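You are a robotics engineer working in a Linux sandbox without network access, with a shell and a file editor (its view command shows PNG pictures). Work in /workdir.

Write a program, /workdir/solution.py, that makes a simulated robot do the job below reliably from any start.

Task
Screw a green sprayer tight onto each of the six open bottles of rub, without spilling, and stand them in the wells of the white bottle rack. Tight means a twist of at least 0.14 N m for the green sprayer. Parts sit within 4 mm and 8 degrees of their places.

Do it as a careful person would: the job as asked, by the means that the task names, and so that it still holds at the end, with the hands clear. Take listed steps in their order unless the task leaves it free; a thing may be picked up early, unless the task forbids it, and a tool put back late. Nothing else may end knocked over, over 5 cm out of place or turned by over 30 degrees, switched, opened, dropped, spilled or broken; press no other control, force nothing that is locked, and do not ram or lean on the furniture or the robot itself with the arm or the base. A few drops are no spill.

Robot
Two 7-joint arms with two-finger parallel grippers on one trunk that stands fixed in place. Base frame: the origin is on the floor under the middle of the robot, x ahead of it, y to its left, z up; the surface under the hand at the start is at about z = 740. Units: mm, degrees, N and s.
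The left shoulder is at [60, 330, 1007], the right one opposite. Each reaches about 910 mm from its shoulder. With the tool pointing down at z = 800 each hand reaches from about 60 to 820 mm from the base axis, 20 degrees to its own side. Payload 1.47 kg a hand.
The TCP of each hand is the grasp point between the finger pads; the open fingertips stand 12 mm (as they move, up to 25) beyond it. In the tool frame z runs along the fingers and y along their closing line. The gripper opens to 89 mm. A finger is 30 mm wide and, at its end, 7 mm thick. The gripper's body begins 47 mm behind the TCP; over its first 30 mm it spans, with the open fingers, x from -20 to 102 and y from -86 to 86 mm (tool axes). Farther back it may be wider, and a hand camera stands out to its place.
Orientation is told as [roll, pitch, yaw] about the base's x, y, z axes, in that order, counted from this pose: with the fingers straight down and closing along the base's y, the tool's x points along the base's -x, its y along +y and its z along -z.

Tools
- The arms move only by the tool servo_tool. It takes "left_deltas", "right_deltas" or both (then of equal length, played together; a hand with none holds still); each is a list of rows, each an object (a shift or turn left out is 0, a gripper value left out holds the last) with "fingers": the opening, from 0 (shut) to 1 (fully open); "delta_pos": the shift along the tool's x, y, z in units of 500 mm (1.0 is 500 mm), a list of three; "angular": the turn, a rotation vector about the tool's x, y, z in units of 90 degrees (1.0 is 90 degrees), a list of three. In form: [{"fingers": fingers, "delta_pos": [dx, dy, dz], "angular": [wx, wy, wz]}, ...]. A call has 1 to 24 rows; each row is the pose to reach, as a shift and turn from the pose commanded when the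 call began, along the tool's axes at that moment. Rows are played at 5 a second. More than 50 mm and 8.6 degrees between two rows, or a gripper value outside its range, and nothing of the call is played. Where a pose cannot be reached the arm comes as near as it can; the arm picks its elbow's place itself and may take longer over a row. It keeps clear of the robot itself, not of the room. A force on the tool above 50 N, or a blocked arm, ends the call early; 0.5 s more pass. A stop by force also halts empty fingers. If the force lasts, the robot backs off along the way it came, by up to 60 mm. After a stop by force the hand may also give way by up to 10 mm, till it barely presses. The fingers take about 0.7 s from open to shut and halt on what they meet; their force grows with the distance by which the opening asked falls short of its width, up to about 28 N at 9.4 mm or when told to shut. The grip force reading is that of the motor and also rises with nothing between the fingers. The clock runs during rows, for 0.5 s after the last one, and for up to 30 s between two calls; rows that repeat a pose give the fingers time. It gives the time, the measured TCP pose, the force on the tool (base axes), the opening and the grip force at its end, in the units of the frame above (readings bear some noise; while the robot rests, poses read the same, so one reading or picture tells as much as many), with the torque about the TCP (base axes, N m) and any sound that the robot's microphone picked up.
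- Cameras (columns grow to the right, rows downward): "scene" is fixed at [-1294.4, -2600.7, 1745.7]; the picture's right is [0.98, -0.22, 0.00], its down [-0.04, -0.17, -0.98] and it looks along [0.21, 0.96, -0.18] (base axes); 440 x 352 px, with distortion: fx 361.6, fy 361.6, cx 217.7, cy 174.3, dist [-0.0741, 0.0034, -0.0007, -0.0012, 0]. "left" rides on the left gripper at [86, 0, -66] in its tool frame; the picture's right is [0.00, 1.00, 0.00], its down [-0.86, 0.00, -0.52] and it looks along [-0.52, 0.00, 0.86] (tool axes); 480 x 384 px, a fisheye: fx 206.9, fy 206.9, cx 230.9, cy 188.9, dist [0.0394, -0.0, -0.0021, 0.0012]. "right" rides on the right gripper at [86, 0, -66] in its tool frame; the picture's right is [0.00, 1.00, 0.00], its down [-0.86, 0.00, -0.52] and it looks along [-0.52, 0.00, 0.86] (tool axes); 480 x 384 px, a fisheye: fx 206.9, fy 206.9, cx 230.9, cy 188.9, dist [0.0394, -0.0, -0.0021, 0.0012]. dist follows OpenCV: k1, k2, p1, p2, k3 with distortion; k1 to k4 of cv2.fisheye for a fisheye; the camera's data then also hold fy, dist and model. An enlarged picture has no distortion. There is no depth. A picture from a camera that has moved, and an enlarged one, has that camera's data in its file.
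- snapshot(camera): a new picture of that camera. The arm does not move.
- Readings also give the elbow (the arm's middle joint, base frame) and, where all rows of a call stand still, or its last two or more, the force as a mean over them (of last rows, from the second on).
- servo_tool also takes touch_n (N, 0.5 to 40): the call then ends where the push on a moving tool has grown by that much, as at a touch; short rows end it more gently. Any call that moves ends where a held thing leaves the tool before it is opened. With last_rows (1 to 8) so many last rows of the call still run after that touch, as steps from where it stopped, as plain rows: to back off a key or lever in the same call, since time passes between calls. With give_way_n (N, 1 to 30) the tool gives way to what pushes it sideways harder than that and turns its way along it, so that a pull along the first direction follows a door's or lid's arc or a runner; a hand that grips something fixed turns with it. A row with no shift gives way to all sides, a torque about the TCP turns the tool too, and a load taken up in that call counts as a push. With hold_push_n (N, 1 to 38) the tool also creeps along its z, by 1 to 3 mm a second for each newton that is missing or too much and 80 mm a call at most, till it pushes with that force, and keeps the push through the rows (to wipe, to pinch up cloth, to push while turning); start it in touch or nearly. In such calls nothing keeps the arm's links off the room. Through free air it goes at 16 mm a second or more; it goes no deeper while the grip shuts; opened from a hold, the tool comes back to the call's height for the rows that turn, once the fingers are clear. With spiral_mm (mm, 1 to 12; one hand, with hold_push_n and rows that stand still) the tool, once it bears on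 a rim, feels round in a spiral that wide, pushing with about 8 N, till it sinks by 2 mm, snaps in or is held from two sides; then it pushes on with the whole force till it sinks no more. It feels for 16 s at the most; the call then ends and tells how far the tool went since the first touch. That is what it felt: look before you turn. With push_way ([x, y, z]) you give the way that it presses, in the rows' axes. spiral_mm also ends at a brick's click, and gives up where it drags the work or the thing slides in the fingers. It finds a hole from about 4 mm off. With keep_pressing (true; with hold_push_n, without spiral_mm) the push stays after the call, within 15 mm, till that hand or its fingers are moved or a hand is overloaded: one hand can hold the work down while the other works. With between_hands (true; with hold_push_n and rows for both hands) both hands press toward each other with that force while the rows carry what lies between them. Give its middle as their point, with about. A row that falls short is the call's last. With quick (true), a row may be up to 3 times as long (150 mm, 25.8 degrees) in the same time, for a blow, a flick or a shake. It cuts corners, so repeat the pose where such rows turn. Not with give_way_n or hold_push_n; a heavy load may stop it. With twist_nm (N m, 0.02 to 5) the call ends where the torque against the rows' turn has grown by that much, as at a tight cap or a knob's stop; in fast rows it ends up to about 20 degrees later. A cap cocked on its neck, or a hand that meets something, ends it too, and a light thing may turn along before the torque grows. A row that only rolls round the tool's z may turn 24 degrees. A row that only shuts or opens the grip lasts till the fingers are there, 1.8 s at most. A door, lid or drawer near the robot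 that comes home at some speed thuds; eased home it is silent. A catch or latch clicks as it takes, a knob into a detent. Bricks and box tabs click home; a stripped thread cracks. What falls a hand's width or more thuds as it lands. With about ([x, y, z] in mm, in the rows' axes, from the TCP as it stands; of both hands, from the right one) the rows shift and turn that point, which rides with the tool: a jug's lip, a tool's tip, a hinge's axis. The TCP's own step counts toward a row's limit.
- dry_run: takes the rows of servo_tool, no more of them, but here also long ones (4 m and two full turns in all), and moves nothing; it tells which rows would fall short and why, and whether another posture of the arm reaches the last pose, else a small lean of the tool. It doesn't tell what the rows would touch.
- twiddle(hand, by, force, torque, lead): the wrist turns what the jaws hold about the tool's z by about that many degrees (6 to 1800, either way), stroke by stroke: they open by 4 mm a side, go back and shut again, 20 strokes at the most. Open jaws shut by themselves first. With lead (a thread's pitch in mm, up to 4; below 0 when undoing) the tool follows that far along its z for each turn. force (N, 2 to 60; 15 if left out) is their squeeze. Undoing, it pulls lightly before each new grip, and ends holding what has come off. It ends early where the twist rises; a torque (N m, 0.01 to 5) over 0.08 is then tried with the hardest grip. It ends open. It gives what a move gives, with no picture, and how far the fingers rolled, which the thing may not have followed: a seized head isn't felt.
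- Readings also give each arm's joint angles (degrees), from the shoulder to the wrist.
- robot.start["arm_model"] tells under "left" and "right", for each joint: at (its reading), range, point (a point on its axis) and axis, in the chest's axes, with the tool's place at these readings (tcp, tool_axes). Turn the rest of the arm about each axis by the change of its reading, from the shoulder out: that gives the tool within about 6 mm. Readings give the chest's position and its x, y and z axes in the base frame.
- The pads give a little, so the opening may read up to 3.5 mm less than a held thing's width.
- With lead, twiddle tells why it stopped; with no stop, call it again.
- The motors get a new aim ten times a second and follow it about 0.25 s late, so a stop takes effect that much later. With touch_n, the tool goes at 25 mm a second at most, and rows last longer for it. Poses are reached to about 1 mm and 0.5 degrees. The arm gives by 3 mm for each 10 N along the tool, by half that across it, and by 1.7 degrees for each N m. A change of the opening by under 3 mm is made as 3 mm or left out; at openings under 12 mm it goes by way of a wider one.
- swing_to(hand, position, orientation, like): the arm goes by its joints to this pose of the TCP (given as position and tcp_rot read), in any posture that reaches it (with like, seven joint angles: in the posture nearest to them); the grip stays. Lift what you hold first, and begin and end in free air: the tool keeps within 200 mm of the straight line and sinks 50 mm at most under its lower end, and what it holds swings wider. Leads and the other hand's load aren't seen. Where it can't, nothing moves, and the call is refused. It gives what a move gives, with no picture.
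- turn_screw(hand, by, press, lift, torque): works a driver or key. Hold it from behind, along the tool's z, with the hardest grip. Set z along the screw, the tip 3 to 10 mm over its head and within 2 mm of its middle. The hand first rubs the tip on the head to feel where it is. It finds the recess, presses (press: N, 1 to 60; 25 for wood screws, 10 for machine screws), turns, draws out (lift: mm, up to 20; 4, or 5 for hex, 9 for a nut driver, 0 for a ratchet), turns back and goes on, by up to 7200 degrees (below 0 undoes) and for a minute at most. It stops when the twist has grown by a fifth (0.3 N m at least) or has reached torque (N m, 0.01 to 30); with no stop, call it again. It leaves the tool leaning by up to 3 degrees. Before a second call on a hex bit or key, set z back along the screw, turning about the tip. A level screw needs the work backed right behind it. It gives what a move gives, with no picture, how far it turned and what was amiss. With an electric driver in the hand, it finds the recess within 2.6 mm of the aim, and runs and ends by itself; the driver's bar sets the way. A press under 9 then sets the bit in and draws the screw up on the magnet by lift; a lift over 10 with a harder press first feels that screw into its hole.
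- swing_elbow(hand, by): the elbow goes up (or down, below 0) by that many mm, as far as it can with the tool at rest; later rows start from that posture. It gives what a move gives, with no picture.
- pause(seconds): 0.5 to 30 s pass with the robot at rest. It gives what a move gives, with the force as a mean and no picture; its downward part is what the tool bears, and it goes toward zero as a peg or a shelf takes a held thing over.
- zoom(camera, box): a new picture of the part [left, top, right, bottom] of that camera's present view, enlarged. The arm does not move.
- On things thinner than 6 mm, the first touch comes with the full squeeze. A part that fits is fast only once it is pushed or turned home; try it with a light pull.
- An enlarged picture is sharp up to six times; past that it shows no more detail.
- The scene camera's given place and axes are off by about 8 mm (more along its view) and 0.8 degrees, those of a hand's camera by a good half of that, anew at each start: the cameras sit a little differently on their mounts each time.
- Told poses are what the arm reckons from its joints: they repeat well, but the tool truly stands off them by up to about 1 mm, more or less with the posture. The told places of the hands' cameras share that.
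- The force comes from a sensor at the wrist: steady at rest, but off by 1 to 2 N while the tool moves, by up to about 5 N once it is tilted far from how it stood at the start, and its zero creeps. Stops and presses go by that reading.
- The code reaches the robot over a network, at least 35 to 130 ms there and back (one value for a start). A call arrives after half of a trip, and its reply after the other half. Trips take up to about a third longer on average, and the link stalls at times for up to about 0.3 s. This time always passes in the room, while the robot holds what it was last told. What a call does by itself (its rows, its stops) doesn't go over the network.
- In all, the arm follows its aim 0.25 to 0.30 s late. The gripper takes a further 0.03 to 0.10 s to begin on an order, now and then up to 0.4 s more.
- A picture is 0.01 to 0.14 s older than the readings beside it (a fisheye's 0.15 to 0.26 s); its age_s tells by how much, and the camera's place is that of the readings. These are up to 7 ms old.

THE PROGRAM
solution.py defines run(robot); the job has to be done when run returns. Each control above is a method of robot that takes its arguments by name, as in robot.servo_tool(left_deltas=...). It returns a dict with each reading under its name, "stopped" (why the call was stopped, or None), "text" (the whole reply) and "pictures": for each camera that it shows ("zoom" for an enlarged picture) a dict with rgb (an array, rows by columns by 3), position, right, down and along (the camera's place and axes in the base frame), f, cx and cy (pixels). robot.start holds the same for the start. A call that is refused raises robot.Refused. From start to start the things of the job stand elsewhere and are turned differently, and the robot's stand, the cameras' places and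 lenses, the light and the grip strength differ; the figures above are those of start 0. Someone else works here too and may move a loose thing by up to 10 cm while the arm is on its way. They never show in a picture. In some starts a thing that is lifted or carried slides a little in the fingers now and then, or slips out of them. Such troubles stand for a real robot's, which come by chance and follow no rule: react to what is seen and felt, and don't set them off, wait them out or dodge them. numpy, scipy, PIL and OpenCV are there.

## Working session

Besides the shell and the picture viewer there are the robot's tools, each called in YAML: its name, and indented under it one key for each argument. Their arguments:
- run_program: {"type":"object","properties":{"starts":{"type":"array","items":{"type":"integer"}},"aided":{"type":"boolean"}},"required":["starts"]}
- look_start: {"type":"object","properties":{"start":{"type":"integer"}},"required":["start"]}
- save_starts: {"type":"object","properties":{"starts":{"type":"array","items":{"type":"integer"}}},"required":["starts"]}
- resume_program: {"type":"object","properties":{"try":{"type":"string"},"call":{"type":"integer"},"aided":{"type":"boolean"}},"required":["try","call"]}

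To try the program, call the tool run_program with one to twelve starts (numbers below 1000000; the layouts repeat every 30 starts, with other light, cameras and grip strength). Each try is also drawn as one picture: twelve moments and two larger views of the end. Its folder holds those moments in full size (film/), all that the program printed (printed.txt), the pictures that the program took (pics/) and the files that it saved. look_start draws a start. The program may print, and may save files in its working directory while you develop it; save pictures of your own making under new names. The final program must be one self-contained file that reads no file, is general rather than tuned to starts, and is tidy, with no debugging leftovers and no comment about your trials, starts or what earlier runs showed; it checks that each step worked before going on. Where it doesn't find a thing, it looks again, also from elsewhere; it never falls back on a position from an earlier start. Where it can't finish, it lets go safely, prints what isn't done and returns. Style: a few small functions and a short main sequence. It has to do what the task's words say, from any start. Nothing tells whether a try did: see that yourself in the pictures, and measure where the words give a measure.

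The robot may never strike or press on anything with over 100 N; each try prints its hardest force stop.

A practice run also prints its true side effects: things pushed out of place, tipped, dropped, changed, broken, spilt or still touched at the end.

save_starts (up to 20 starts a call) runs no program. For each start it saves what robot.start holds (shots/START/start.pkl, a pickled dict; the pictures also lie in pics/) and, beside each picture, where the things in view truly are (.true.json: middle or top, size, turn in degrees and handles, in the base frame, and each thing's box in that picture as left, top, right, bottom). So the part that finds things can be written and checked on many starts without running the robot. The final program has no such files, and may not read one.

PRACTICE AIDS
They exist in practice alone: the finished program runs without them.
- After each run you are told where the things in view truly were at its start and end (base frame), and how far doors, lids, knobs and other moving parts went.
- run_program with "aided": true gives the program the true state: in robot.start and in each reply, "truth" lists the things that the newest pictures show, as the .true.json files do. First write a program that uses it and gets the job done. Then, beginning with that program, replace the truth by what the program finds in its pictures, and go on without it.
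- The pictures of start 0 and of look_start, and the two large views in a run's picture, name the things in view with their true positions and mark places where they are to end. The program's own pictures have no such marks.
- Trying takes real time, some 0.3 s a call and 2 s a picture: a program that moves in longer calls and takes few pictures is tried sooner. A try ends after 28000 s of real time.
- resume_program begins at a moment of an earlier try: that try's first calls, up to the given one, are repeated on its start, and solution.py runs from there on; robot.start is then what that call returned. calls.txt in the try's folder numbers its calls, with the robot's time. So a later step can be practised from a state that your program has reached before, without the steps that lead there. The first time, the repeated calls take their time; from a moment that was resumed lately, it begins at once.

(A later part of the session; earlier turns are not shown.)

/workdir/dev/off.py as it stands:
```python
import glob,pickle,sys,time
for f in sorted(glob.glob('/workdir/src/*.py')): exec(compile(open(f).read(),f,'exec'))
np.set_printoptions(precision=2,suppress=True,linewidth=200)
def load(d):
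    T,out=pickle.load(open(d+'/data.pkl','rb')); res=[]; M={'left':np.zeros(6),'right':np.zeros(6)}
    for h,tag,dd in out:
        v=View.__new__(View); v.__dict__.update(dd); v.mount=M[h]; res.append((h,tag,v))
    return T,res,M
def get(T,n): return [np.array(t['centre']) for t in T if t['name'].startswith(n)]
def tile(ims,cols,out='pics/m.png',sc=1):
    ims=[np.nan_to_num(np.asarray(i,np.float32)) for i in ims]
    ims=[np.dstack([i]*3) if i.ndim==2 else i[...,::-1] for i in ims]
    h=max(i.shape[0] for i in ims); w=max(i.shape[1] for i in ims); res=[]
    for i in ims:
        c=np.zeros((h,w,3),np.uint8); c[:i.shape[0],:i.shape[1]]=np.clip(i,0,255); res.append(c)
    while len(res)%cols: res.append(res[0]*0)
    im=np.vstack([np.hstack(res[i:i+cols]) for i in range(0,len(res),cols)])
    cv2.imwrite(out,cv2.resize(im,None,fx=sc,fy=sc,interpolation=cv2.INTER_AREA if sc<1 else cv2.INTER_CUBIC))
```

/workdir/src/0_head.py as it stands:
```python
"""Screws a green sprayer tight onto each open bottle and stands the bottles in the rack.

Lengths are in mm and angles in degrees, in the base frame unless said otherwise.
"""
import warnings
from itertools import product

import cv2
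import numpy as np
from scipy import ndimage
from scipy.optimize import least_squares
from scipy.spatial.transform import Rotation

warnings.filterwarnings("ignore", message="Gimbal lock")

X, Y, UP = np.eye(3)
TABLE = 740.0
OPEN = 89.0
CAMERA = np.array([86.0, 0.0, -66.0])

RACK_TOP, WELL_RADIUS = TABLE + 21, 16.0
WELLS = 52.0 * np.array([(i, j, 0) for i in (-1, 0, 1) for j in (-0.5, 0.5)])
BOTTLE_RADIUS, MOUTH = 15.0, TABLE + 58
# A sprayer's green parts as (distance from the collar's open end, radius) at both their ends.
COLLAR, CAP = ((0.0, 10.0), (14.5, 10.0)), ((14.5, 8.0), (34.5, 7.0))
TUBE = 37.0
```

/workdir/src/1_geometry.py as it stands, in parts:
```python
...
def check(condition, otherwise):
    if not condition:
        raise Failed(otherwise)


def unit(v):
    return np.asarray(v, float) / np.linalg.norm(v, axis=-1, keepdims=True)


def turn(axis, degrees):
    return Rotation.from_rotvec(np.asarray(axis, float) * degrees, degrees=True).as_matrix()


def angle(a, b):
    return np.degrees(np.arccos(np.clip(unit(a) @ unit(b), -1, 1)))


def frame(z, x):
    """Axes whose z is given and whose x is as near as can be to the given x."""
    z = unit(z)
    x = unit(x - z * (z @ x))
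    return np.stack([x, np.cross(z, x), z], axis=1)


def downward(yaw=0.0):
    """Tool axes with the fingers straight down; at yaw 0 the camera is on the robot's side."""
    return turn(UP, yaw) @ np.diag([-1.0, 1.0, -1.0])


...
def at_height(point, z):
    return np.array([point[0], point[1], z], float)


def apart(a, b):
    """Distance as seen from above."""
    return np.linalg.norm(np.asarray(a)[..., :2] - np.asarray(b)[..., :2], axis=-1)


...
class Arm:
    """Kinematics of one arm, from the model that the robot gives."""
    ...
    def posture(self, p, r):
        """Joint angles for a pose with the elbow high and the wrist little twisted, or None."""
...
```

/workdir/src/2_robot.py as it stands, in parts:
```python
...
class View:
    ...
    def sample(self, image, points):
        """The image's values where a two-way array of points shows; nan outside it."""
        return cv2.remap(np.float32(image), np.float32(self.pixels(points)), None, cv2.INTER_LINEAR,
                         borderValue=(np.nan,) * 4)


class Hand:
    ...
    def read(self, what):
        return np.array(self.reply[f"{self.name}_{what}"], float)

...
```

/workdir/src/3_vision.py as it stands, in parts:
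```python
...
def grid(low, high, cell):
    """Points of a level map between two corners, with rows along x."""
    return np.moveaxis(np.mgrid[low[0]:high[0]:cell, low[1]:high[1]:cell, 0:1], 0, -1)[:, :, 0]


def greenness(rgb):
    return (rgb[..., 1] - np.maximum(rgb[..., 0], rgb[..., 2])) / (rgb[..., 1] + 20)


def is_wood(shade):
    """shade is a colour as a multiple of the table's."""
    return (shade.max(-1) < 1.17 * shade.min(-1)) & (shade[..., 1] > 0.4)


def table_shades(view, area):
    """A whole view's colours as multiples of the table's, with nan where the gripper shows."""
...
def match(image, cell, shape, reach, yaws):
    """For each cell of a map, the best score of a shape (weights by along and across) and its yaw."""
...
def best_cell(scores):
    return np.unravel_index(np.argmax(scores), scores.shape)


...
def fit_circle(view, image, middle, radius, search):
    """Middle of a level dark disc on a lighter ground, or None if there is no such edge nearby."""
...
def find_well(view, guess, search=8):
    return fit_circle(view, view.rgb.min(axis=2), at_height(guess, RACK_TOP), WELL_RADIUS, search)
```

```bash
cd /workdir && cat >> src/3_vision.py <<'E'
def fit_mount(views, rack, yaw):
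    """A hand camera's shift and turn on its mount, from the rack's wells seen from many sides."""
    sights = [(view.told_place, view.told_axes, unit((seen - view.place) @ view.axes), well)
              for view, well in product(views, WELLS)
              if (seen := find_well(view, rack + turn(UP, yaw) @ well)) is not None]
    check(len(sights) >= 12, "too few wells of the rack were seen")
    places, axes, rays, wells = map(np.array, zip(*sights))

    def misses(x):
        points = at_height(rack, RACK_TOP) + x[6:9] + wells @ turn(UP, yaw + x[9]).T
        local = (np.einsum("ni,nij->nj", points - places, axes) - x[:3]) @ turn(x[3:6], 1)
        return np.r_[np.cross(local, rays).ravel(), x[:3] / 20, x[3:6] / 2, x[8] / 4]

    fit = least_squares(misses, np.zeros(10), loss="soft_l1", f_scale=0.3)
    return fit.x[:6], np.std(fit.fun), len(sights)


def green_outline(view, near):
    """Edge pixels of the green things around a point, and whether each borders on something dark."""
    green = greenness(cv2.GaussianBlur(view.rgb, (0, 0), 1)) > 0.2
    edge = green & ~ndimage.binary_erosion(green, border_value=1)
    dark = ndimage.binary_dilation(view.rgb.max(axis=2) < 55, iterations=4)
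    scale = np.linalg.norm(near - view.place) / view.focus[0]
    pixels = np.argwhere(edge)[:, ::-1]
    pixels = pixels[np.linalg.norm(pixels - view.pixels(near), axis=1) * scale < 38]
    pixels = pixels[::len(pixels) // 400 + 1]
    return pixels, dark[pixels[:, 1], pixels[:, 0]], scale


def outside_sprayer(view, pixels, end, axes):
    """How many pixels each pixel lies outside a sprayer's outline; below 0 inside it."""
    round_ = np.linspace(0, 2 * np.pi, 24, endpoint=False)
    ring = np.stack([np.cos(round_), np.sin(round_)], axis=1) @ axes[:, :2].T
    distances = []
    for part in (COLLAR, CAP):
        corners = view.pixels(np.vstack([end + up * axes[:, 2] + radius * ring for up, radius in part]))
        hull = corners[cv2.convexHull(np.float32(corners), returnPoints=False).ravel()]
        normals = unit((np.roll(hull, -1, axis=0) - hull) @ [[0, -1], [1, 0]])
        distances.append(np.max(pixels @ normals.T - np.sum(hull * normals, axis=1), axis=1))
    return np.minimum(*distances)


def fit_sprayer(views, end, axes, slack):
    """A sprayer's collar end and the way to its cap, from a guess whose z axis points to the cap.

    slack tells how far off the guess may be along and about its axes (x, y, z, about x, about y).
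    """
    outlines = [(view, *green_outline(view, end + 15 * axes[:, 2])) for view in views]
    check(all(len(outline[1]) > 40 for outline in outlines), "no sprayer is in view")

    def placed(x):
        return end + axes @ x[:3], axes @ turn([*x[3:5], 0], 1)

    def misses(x):
        parts = []
        for view, pixels, hidden, scale in outlines:
            off = outside_sprayer(view, pixels, *placed(x)) * scale + x[5]
            parts.append(np.where(hidden, np.maximum(off, 0), off))
        return parts

    x = np.zeros(6)
    for width in (4, 1.5, 0.5):
        def cost(x):
            off = np.concatenate(misses(x))
            return np.r_[np.sign(off) * np.sqrt(np.log1p((off / width) ** 2)), 2 * x / [*slack, 0.15]]
        x = least_squares(cost, x, diff_step=None, x_scale=[1, 1, 1, 3, 3, 0.2], max_nfev=25).x
    end, axes = placed(x)
    return end, axes[:, 2], x, misses(x), outlines


E
cat > t2.py <<'E'
exec(open('dev/off.py').read())
warnings.simplefilter('ignore')
AREA=grid((180,-440),(860,600),2.)
MM=pickle.load(open('dev/mounts.pkl','rb')); ims=[]
for d in MM:
    T,V,M=load('runs/'+d)
    for h in M: M[h][:]=MM[d][h]
    for h,t,v in V:
        if t=='spr':
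            s=min(get(T,'green'),key=lambda s:apart(s,v.place)); t0=time.time()
            P=grid(s-45+3,s+45,.5)+751*UP
            g=np.nan_to_num(greenness(v.sample(v.rgb,P)))>.2
            sc,yaw=match(g,.5,sprayer_shape,25,range(0,360,10)); i=best_cell(sc-apart(P,s)/100)
            a=turn(UP,yaw[i])@turn(Y,7)@X
            e,ax,x,m,o=fit_sprayer([v],at_height(P[i],750)-17.3*a,frame(a,UP),(2,5,5,10,5))
            print(d,s,(e-s),round(angle(ax,UP),1),x,sc[i].round(2),np.mean(abs(m[0])<.5).round(2),round(time.time()-t0,2))
            if len(ims)<0:
                im=v.rgb.copy(); px=np.indices((480,480)).reshape(2,-1).T[:,::-1]; dd=outside_sprayer(v,px,e,frame(ax,UP)).reshape(480,480); im[abs(dd)<.5]=(255,0,0); ims.append(im)
E
python3 t2.py
```

```text
014_start1 [752.  61. 752.] [ 0.84  0.2  -0.82] 90.9 [-1.   -0.8  -0.5  -2.99  6.11  0.11] 0.87 0.4 0.15
014_start1 [625.   7. 752.] [ 0.42 -0.94 -1.15] 91.9 [-1.28 -0.44 -0.12 -1.54  5.1   0.13] 0.9 0.63 0.15
014_start1 [534. 291. 752.] [ 0.43  1.16 -0.82] 91.4 [-0.94  0.33 -0.1   1.31  5.61  0.1 ] 0.9 0.6 0.15
014_start1 [698.  65. 752.] [ 1.23  0.37 -1.93] 92.1 [-2.03  0.13  0.15 -0.26  4.92  0.28] 0.89 0.56 0.15
014_start1 [525. 212. 752.] [-0.62 -0.88 -1.2 ] 91.8 [-1.34 -0.4  -0.2  -2.02  5.16  0.06] 0.89 0.4 0.14
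014_start1 [573. -66. 752.] [-0.62 -0.54 -0.8 ] 91.6 [-0.94 -1.37 -0.18 -4.82  5.36  0.1 ] 0.83 0.22 0.14
014_start4 [413. 230. 752.] [ 0.57 -0.53 -1.19] 90.0 [-1.36 -0.15 -0.38 -0.8   7.01  0.1 ] 0.9 0.61 0.13
014_start4 [384. 102. 752.] [ 1.52  1.13 -0.67] 88.9 [-0.82  1.43 -0.22  4.98  8.09  0.03] 0.81 0.19 0.13
014_start4 [587.  63. 758.] [ 0.82  1.07 -6.02] 96.1 [-0.14  0.95 -0.09  3.33  0.88 -0.06] 0.78 0.42 0.14
014_start4 [418. 267. 752.] [ 0.65  2.32 -1.16] 89.8 [-1.32 -0.85 -0.35 -3.13  7.17  0.12] 0.85 0.27 0.13
014_start4 [377.  25. 752.] [ 0.22  1.93 -0.97] 90.1 [-1.11 -0.29 -0.22 -1.36  6.88  0.09] 0.89 0.51 0.13
015_start7 [387.  54. 752.] [-0.45  1.41 -1.15] 90.5 [-1.29 -0.46 -0.16 -2.32  6.49  0.13] 0.88 0.36 0.14
015_start7 [354. -33. 752.] [-0.74  1.63 -1.05] 90.3 [-1.21 -0.82 -0.33 -3.99  6.7   0.11] 0.84 0.25 0.13
015_start7 [608. 307. 752.] [-1.72  0.15 -0.72] 89.0 [-0.91  1.4  -0.6   4.48  7.97  0.06] 0.82 0.28 0.13
015_start7 [320.  62. 752.] [-1.2  -0.73 -0.88] 90.8 [-1.   -0.83 -0.07 -2.51  6.22  0.12] 0.87 0.42 0.12
015_start7 [375. 177. 752.] [ 0.24  1.13 -1.07] 89.1 [-1.24 -0.13 -0.44 -0.46  7.95  0.1 ] 0.85 0.66 0.13
015_start7 [293. -78. 752.] [-0.15 -0.5  -1.43] 90.6 [-1.57  0.15 -0.14  0.97  6.37  0.15] 0.86 0.55 0.12
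015_start18 [647. -95. 752.] [-3.26 -1.   -1.85] 88.8 [-2.    0.4  -0.18  1.41  8.21  0.17] 0.89 0.61 0.14
015_start18 [438.  86. 752.] [-2.66  0.03 -1.51] 90.3 [-1.7  -0.29 -0.62 -0.86  6.71  0.09] 0.91 0.59 0.13
015_start18 [674. 212. 752.] [-2.3  -3.28 -1.68] 89.4 [-1.82  0.84 -0.1   2.72  7.64  0.16] 0.87 0.37 0.13
015_start18 [438. 152. 752.] [-2.88 -0.53 -1.26] 90.1 [-1.4  -0.91 -0.17 -3.9   6.93  0.1 ] 0.85 0.25 0.14
015_start18 [467. 262. 752.] [-0.77 -1.48 -1.73] 89.4 [-1.87 -1.3  -0.16 -3.67  7.58  0.15] 0.85 0.29 0.13
015_start23 [521. 299. 752.] [ 0.05 -2.17 -0.82] 90.3 [-0.96 -0.35 -0.22 -1.69  6.71  0.14] 0.89 0.46 0.14
015_start23 [732. -22. 752.] [-1.69 -0.95 -1.22] 90.1 [-1.33 -0.28  0.07 -0.53  6.86  0.1 ] 0.9 0.62 0.13
015_start23 [637.  18. 752.] [-0.62 -1.47 -1.07] 90.2 [-1.23  0.09 -0.31  0.01  6.77  0.13] 0.91 0.65 0.13
015_start23 [552. 250. 752.] [ 0.52 -0.1  -1.08] 89.7 [-1.26 -0.81 -0.57 -3.49  7.32  0.1 ] 0.85 0.3 0.15
015_start23 [476.  53. 752.] [-0.45  1.39 -1.54] 90.8 [-1.64  1.05  0.18  4.43  6.23  0.15] 0.83 0.29 0.12
015_start23 [576. 399. 752.] [-2.15 -0.3  -1.44] 89.5 [-1.62 -1.3  -0.49 -4.19  7.53  0.14] 0.85 0.26 0.13
015_start25 [520. 143. 752.] [-1.29 -1.89 -0.96] 90.8 [-1.1  -0.68 -0.19 -2.07  6.2   0.11] 0.88 0.43 0.13
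015_start25 [721.  52. 752.] [-1.77 -1.77 -0.97] 91.0 [-1.15 -0.38 -0.5  -1.87  5.98  0.08] 0.89 0.41 0.13
015_start25 [521.  80. 752.] [-1.13 -1.98 -1.29] 90.9 [-1.44 -0.72 -0.26 -2.82  6.08  0.13] 0.87 0.35 0.13
015_start25 [462. -34. 752.] [ 1.18  0.88 -1.03] 90.5 [-1.16  0.46 -0.08  1.79  6.51  0.09] 0.89 0.51 0.12
015_start25 [724. 323. 752.] [-0.89  1.57 -1.26] 89.3 [-1.39  0.61 -0.09  2.66  7.68  0.11] 0.82 0.3 0.12
```

```bash
cd /workdir && sed -i 's/if len(ims)<0:/if len(ims)<8:/; s/ims.append(im)$/c=v.pixels(e+15*ax).astype(int); ims.append(im[c[1]-80:c[1]+80,c[0]-80:c[0]+80])/' t2.py && echo "tile(ims,4,sc=2)" >> t2.py && python3 t2.py >/dev/null
```

```text
(no output)
```

View /workdir/pics/m.png

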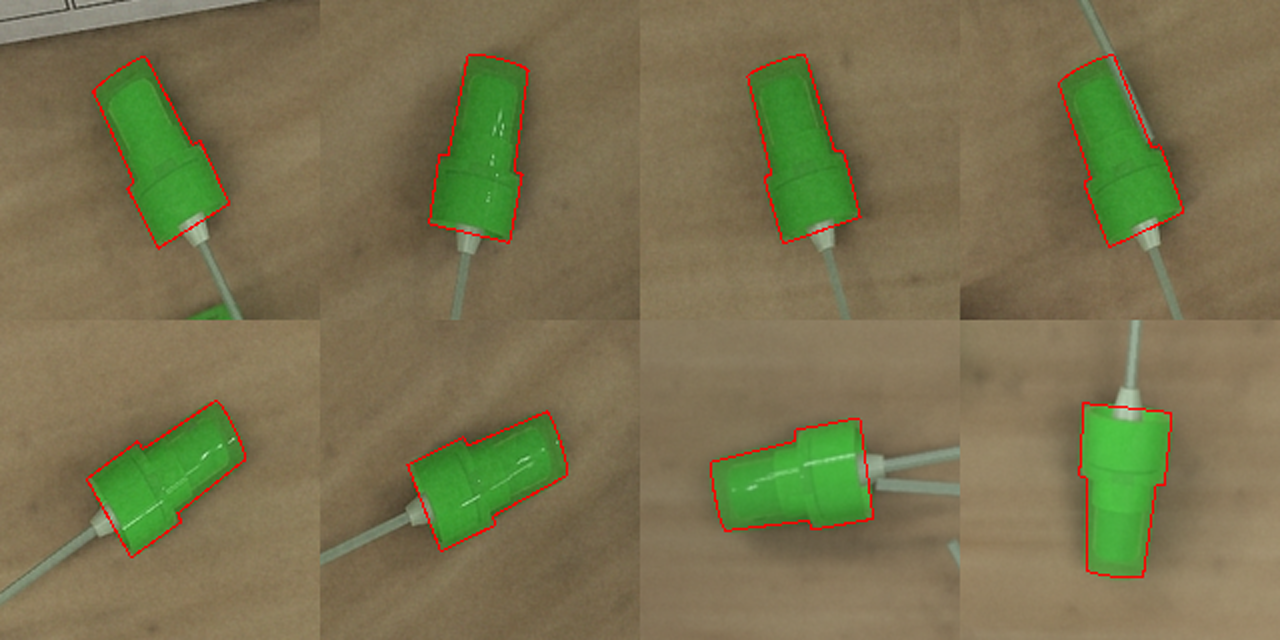

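```bash
cd /workdir && python3 - <<'E'
s=open('src/3_vision.py').read()
s=s.replace('''    end, axes = placed(x)
    return end, axes[:, 2], x, misses(x), outlines
''','''    return placed(x)[0], placed(x)[1][:, 2], x, misses(x), outlines
''')
open('src/3_vision.py','w').write(s)
E
cat > t3.py <<'E'
exec(open('dev/off.py').read())
warnings.simplefilter('ignore')
MM=pickle.load(open('dev/mounts.pkl','rb')); pts=[]
for d in MM:
    T,V,M=load('runs/'+d)
    for h in M: M[h][:]=MM[d][h]
    for h,t,v in V:
        if t=='spr':
            s=min(get(T,'green'),key=lambda s:apart(s,v.place))
            if s[2]>753: continue
            P=grid(s-45+3,s+45,.5)+751*UP
            g=np.nan_to_num(greenness(v.sample(v.rgb,P)))>.2
            sc,yaw=match(g,.5,sprayer_shape,25,range(0,360,10)); i=best_cell(sc-apart(P,s)/100)
            a=turn(UP,yaw[i])@turn(Y,7)@X
            e,ax,x,m,o=fit_sprayer([v],at_height(P[i],750)-17.3*a,frame(a,UP),(.01,5,5,10,.01))
            px=o[0][1]; ray=np.c_[(px-v.middle)/v.focus,np.ones(len(px))]@v.axes.T
            F=frame(ax,UP); tt=((e-v.place)@F[:,0])/(ray@F[:,0]); L=(v.place+ray*tt[:,None]-e)@F
            pts.append(L[:,1:])
pts=np.vstack(pts); im=np.zeros((520,900),np.float32)
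for y,z in pts:
    c,r=int((z+5)*20),int((y+13)*20)
    if 0<=r<520 and 0<=c<900: im[r,c]+=150
im=cv2.dilate(im,np.ones((2,2)))
for k in range(-5,40,5): im[:,(k+5)*20]+=60
for k in range(-10,11,2): im[(k+13)*20]+=60
tile([im],1)
E
python3 t3.py
```

```text
(no output)
```

View /workdir/pics/m.png

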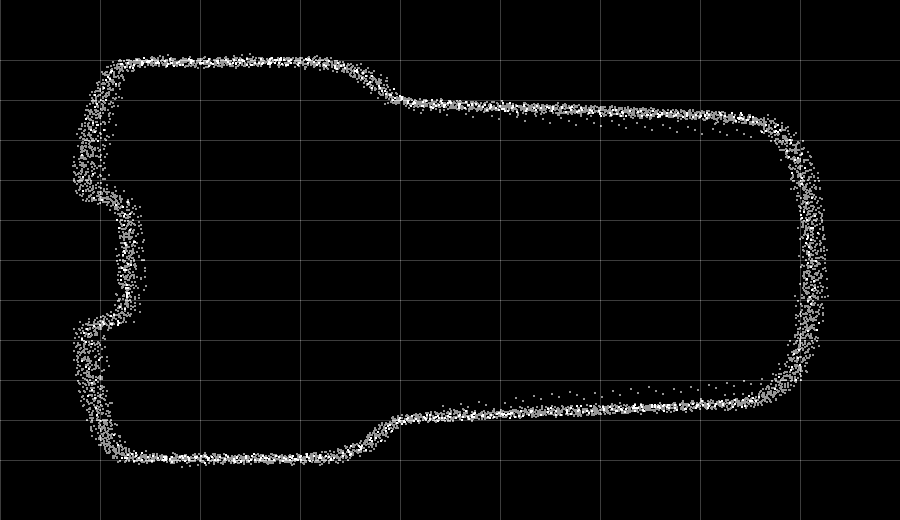

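```bash
cd /workdir && sed -i 's/^COLLAR, CAP = .*/COLLAR, CAP = ((0.3, 10.0), (13.0, 10.0)), ((13.0, 8.0), (33.5, 7.0), (34.5, 5.8))/' src/0_head.py && cat > t3.py <<'E'
exec(open('dev/off.py').read())
warnings.simplefilter('ignore')
AREA=grid((180,-440),(860,600),2.)
MM=pickle.load(open('dev/mounts.pkl','rb')); ims=[]; i2=[]
for d in MM:
    T,V,M=load('runs/'+d)
    for h in M: M[h][:]=MM[d][h]
    S=[v for h,t,v in V if t=='survey']; sh=[table_shades(v,AREA) for v in S]
    def vote(f,z): return np.nan_to_num(np.nanmean([v.sample(np.where(np.isnan(s[...,0]),np.nan,f(s,v.rgb)),AREA+z*UP) for v,s in zip(S,sh)],0))
    dark=lambda s,c:s.max(-1)<.62
    ims.append(255*np.dstack([np.minimum(vote(dark,795),vote(dark,782)),vote(lambda s,c:greenness(c)>.2,751),vote(lambda s,c:is_wood(s),740)*.7]))
    v=[v for h,t,v in V if t=='hover'][-1]; i2.append(cv2.resize(v.rgb,(260,260),interpolation=cv2.INTER_AREA))
tile(ims+[np.hstack(i2[k:k+2]) for k in (0,2,4)],3)
E
python3 t3.py
```

```text
(no output)
```

View /workdir/pics/m.png

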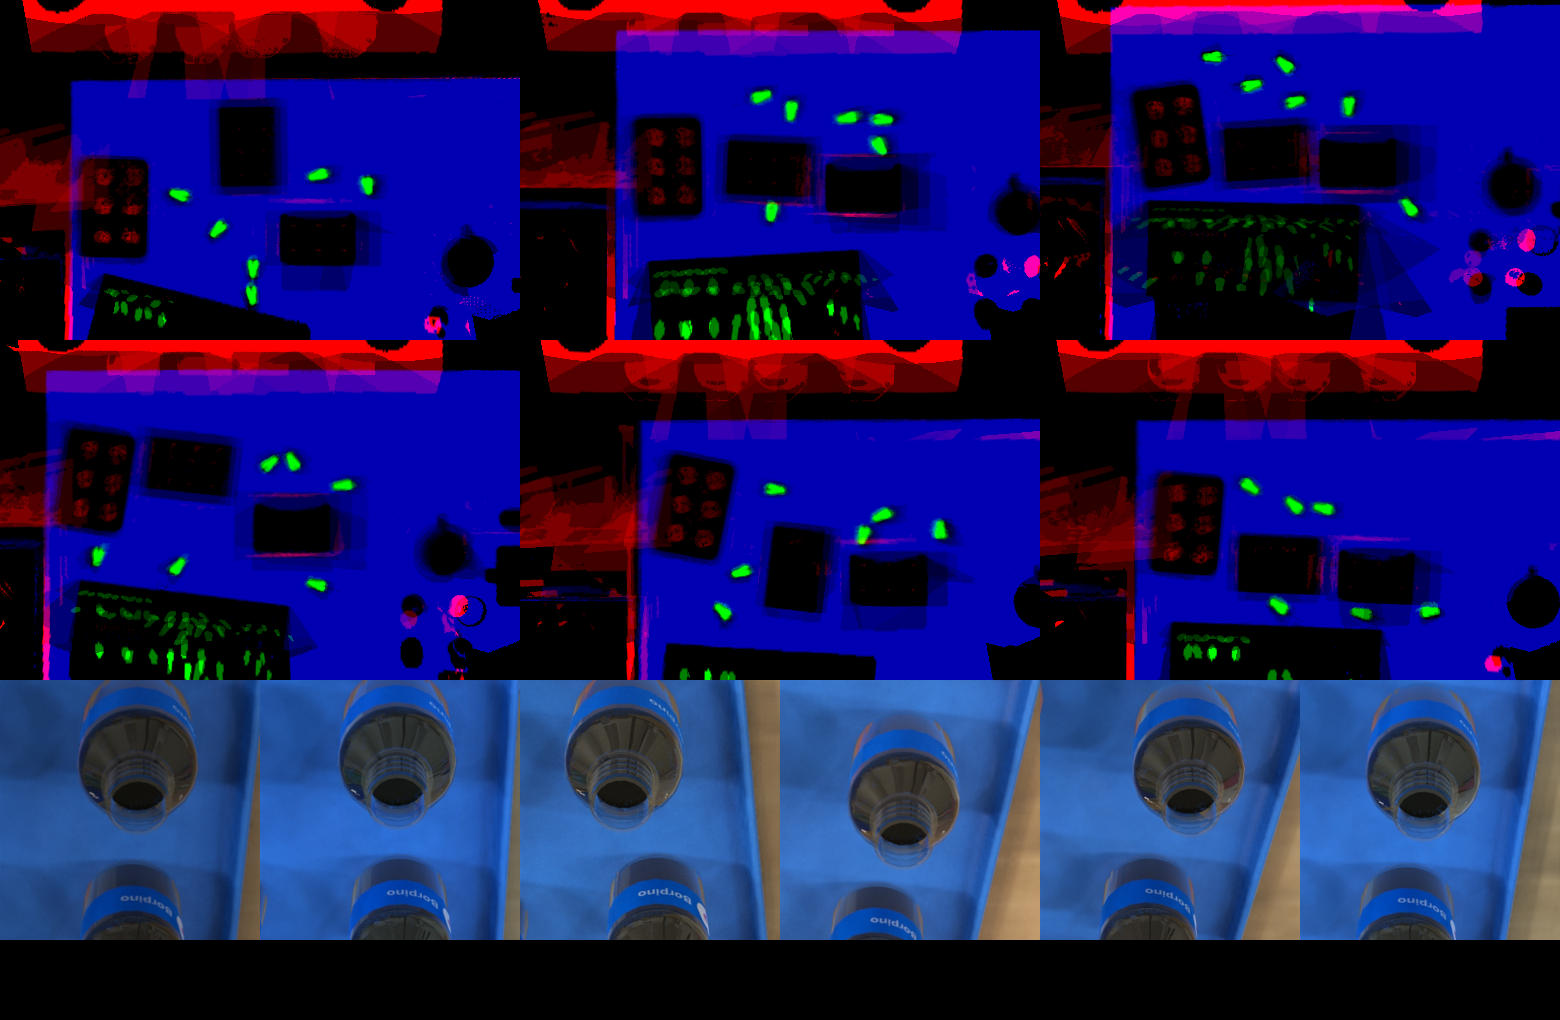

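```bash
cd /workdir && cat > t3.py <<'E'
exec(open('dev/off.py').read())
warnings.simplefilter('ignore')
AREA=grid((180,-440),(860,600),2.)
MM=pickle.load(open('dev/mounts.pkl','rb')); ims=[]; i2=[]
for d in MM:
    T,V,M=load('runs/'+d)
    for h in M: M[h][:]=MM[d][h]
    S=[v for h,t,v in V if t=='survey']; sh=[table_shades(v,AREA) for v in S]
    def vote(f,z): return np.nan_to_num(np.nanmean([v.sample(np.where(np.isnan(s[...,0]),np.nan,f(s,v.rgb)),AREA+z*UP) for v,s in zip(S,sh)],0))
    dk=vote(lambda s,c:(s*(1,.86,.67)).max(-1)<.55,780)
    sc,_=match(dk,2,lambda a,b:np.where(np.hypot(a,b)<14,1,np.where(abs(np.hypot(a,b)-21)<4,-1,0)),26,[0])
    res=[]
    for k in range(9):
        i=best_cell(sc); res.append((round(float(sc[i]),2),round(min(apart(get(T,'open'),AREA[i]))))); sc[apart(AREA,AREA[i])<28]=0
    print(d,res)
    sc,yaw=match(1-vote(lambda s,c:is_wood(s),740),2,leaflet_shape,240,range(-30,31,2)); 
    pale=vote(lambda s,c:(s[...,2]>1.1*s[...,0])&(s[...,2]>.8),740)
    sc2,yaw2=match(pale-vote(lambda s,c:is_wood(s),740),2,leaflet_shape,240,range(-30,31,2)); 
    for a,b in ((sc,yaw),(sc2,yaw2)):
        i=best_cell(a*(AREA[...,0]>450)); print('   leaflet',AREA[i],b[i],a[i].round(2))
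    B=[v for h,t,v in V if t=='bot']; H=[v for h,t,v in V if t=='hover']
    for b,hv in zip(B,H):
        s=min(get(T,'open'),key=lambda s:apart(s,b.place))
        c=fit_circle(b,b.rgb.max(2),at_height(s+3,778),15,8)
        o=[fit_circle(hv,hv.rgb.max(2),at_height(s+3,z),15,8) for z in (776,778,780)]
        print('   ',None if c is None else (c-s)[:2],[None if k is None or c is None else (k-c)[:2] for k in o])
E
python3 t3.py
```

```text
014_start1 [(0.76, 628), (0.74, 2), (0.74, 2), (0.66, 204), (0.65, 3), (0.6, 179), (0.58, 705), (0.57, 371), (0.56, 4)]
   leaflet [778. -24.   0.] -14 0.87
   leaflet [776. -28.   0.] -14 1.77
    [-0.25 -0.83] [None, None, None]
014_start4 [(0.69, 715), (0.62, 4), (0.62, 341), (0.61, 3), (0.61, 5), (0.59, 4), (0.59, 2), (0.59, 4), (0.58, 285)]
   leaflet [690.  26.   0.] 4 0.91
   leaflet [690.  26.   0.] 4 1.79
    [-1.31 -0.05] [array([-1.06, -0.35]), None, None]
    [-1.05  0.43] [None, None, array([-2.62, -0.19])]
    [-0.99  0.25] [None, array([-2.32, -0.  ]), array([-3.19, -0.01])]
015_start7 [(0.63, 696), (0.62, 624), (0.62, 347), (0.62, 291), (0.59, 273), (0.58, 3), (0.57, 4), (0.57, 3), (0.56, 3)]
   leaflet [584. -30.   0.] 0 0.77
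   leaflet [584. -16.   0.] 0 1.59
    [-1.14 -1.48] [None, None, None]
    [-0.05 -0.97] [None, None, None]
    [-0.03 -1.19] [None, None, array([-4.1 ,  0.25])]
015_start18 [(0.65, 4), (0.65, 765), (0.62, 727), (0.62, 2), (0.6, 334), (0.58, 4), (0.56, 682), (0.56, 4), (0.55, 4)]
   leaflet [686. -70.   0.] -8 0.89
   leaflet [684. -72.   0.] -8 1.76
    [-0.21 -0.91] [array([-0.81,  0.02]), array([-1.78,  0.03]), array([-2.79,  0.03])]
    [ 0.61 -0.52] [array([-1.98, -0.22]), array([-2.99, -0.23]), array([-3.96, -0.23])]
    [-0.3  -0.04] [array([-1.45, -0.39]), array([-2.45, -0.39]), array([-3.44, -0.37])]
015_start23 [(0.69, 2), (0.68, 1), (0.66, 1), (0.64, 2), (0.63, 1), (0.62, 2), (0.61, 380), (0.52, 558), (0.47, 260)]
   leaflet [800.  62.   0.] -4 0.95
   leaflet [798.  62.   0.] -4 1.87
    [ 0.78 -0.4 ] [None, None, array([-2.56, -0.69])]
    [ 1.04 -0.44] [None, None, None]
    [0.82 0.04] [None, None, None]
015_start25 [(0.75, 626), (0.61, 371), (0.6, 253), (0.59, 625), (0.58, 269), (0.58, 3), (0.57, 2), (0.54, 3), (0.54, 3)]
   leaflet [752.  32.   0.] -2 0.83
   leaflet [750.  32.   0.] -2 1.73
    [ 1.01 -0.14] [array([-1.65, -0.29]), array([-2.55, -0.28]), None]
    [0.74 0.03] [None, None, None]
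    [ 0.52 -0.24] [None, array([-3.51,  0.03]), array([-4.43,  0.02])]
```

```bash
cd /workdir && cat > t3.py <<'E'
exec(open('dev/off.py').read())
warnings.simplefilter('ignore')
AREA=grid((180,-440),(860,600),2.)
MM=pickle.load(open('dev/mounts.pkl','rb')); ims=[]; i2=[]
for d in MM:
    T,V,M=load('runs/'+d)
    for h in M: M[h][:]=MM[d][h]
    S=[v for h,t,v in V if t=='survey']; sh=[table_shades(v,AREA) for v in S]
    def vote(f,z): return np.nan_to_num(np.nanmean([v.sample(np.where(np.isnan(s[...,0]),np.nan,f(s,v.rgb)),AREA+z*UP) for v,s in zip(S,sh)],0))
    wood=vote(lambda s,c:is_wood(s),740)>.5
    lab,n=ndimage.label(ndimage.binary_opening(wood,iterations=3)); big=lab==np.argmax(np.bincount(lab[lab>0]))
    table=cv2.fillConvexPoly(np.zeros(wood.shape,np.uint8),cv2.convexHull(cv2.findNonZero(np.uint8(big))),1)
    for th,z in ((.6,779),(.7,779),(.7,783)):
        dk=vote(lambda s,c:((s*(1,.86,.67)).max(-1)<th)&(s[...,2]>1.05*s[...,0]),z)
        sc,_=match(dk,2,lambda a,b:np.where(np.hypot(a,b)<13,1,np.where(abs(np.hypot(a,b)-23)<4,-1,0)),28,[0]); sc*=table
        res=[]
        for k in range(9):
            i=best_cell(sc); res.append((round(float(sc[i]),2),round(min(apart(get(T,'open'),AREA[i]))))); sc[apart(AREA,AREA[i])<28]=0
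        print(d[4:],th,z,' '.join(f'{a}/{b}' for a,b in res))
        if (th,z)==(.7,779):
            c=np.mean(get(T,'open'),0); i=best_cell(-apart(AREA,c)); ims.append(255*dk[i[0]-55:i[0]+55,i[1]-40:i[1]+40])
st=pickle.load(open('shots/1/start.pkl','rb')); a=Arm(st,'left'); rng=np.random.default_rng(0); out=[]
for k in range(40):
    hd=rng.uniform(-60,10); z=rng.choice([766,830,930,975,1030]); lean=rng.choice([0,0,12,25]); u=turn(UP,hd)@X
    r=turn(np.cross(u,UP),lean)@downward(rng.uniform(-180,180))
    lo,hi=500,900
    while hi-lo>4:
        m=(lo+hi)/2
        if a.posture(at_height(a.points[1]+u*m,z),r) is None: hi=m
        else: lo=m
    p=at_height(a.points[1]+u*lo,z); out.append((z,lean,lo,*[np.linalg.norm(p-L*r[:,2]-a.points[1]) for L in (200,230,260,290)]))
out=np.array(out); print(out[:,3:].mean(0),out[:,3:].std(0),out[:,3:].min(0),a.points[1])
E
python3 t3.py
```

```text
start1 0.6 779 0.85/2 0.85/1 0.75/1 0.68/4 0.68/3 0.67/4 0.54/772 0.42/761 0.38/767
start1 0.7 779 0.87/2 0.84/1 0.72/1 0.71/761 0.7/3 0.67/2 0.63/772 0.62/2 0.48/251
start1 0.7 783 0.77/2 0.72/1 0.7/757 0.65/770 0.63/1 0.55/3 0.52/6 0.51/2 0.47/248
start4 0.6 779 0.75/3 0.75/3 0.74/4 0.74/2 0.73/2 0.73/3 0.5/720 0.32/702 0.25/641
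start4 0.7 779 0.78/3 0.76/4 0.75/1 0.75/2 0.72/1 0.71/2 0.52/720 0.35/702 0.35/407
start4 0.7 783 0.66/4 0.63/3 0.62/3 0.61/718 0.6/3 0.57/4 0.57/2 0.38/404 0.37/700
start7 0.6 779 0.71/3 0.7/2 0.7/3 0.69/3 0.69/2 0.65/624 0.62/3 0.53/368 0.52/321
start7 0.7 779 0.73/3 0.71/3 0.7/2 0.7/2 0.67/3 0.65/626 0.56/1 0.52/362 0.52/321
start7 0.7 783 0.65/624 0.59/2 0.56/5 0.54/3 0.54/4 0.52/358 0.51/382 0.5/204 0.5/327
start18 0.6 779 0.76/4 0.73/2 0.72/2 0.69/5 0.67/2 0.64/3 0.46/763 0.27/776 0.26/745
start18 0.7 779 0.72/1 0.71/2 0.69/2 0.69/1 0.66/5 0.63/6 0.48/763 0.44/761 0.35/805
start18 0.7 783 0.75/763 0.62/1 0.58/2 0.55/5 0.54/8 0.53/6 0.52/4 0.43/760 0.36/810
start23 0.6 779 0.81/2 0.81/1 0.78/1 0.77/1 0.76/1 0.74/2 0.42/644 0.31/534 0.23/514
start23 0.7 779 0.79/0 0.78/2 0.78/1 0.75/1 0.7/1 0.7/0 0.54/285 0.48/322 0.43/301
start23 0.7 783 0.67/2 0.64/1 0.61/1 0.61/1 0.58/3 0.56/295 0.54/2 0.53/280 0.5/315
start25 0.6 779 0.72/2 0.72/3 0.7/4 0.69/3 0.66/2 0.66/3 0.44/708 0.32/609 0.27/259
start25 0.7 779 0.73/4 0.73/3 0.72/2 0.7/2 0.66/4 0.65/2 0.54/234 0.48/610 0.44/708
start25 0.7 783 0.64/3 0.64/2 0.58/4 0.56/229 0.56/2 0.54/2 0.53/3 0.46/708 0.41/260
[722.96 721.54 721.29 722.21] [11.22  4.36  4.94 11.98] [701.99 712.09 708.89 696.53] [  59.8  330.  1007. ]
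```

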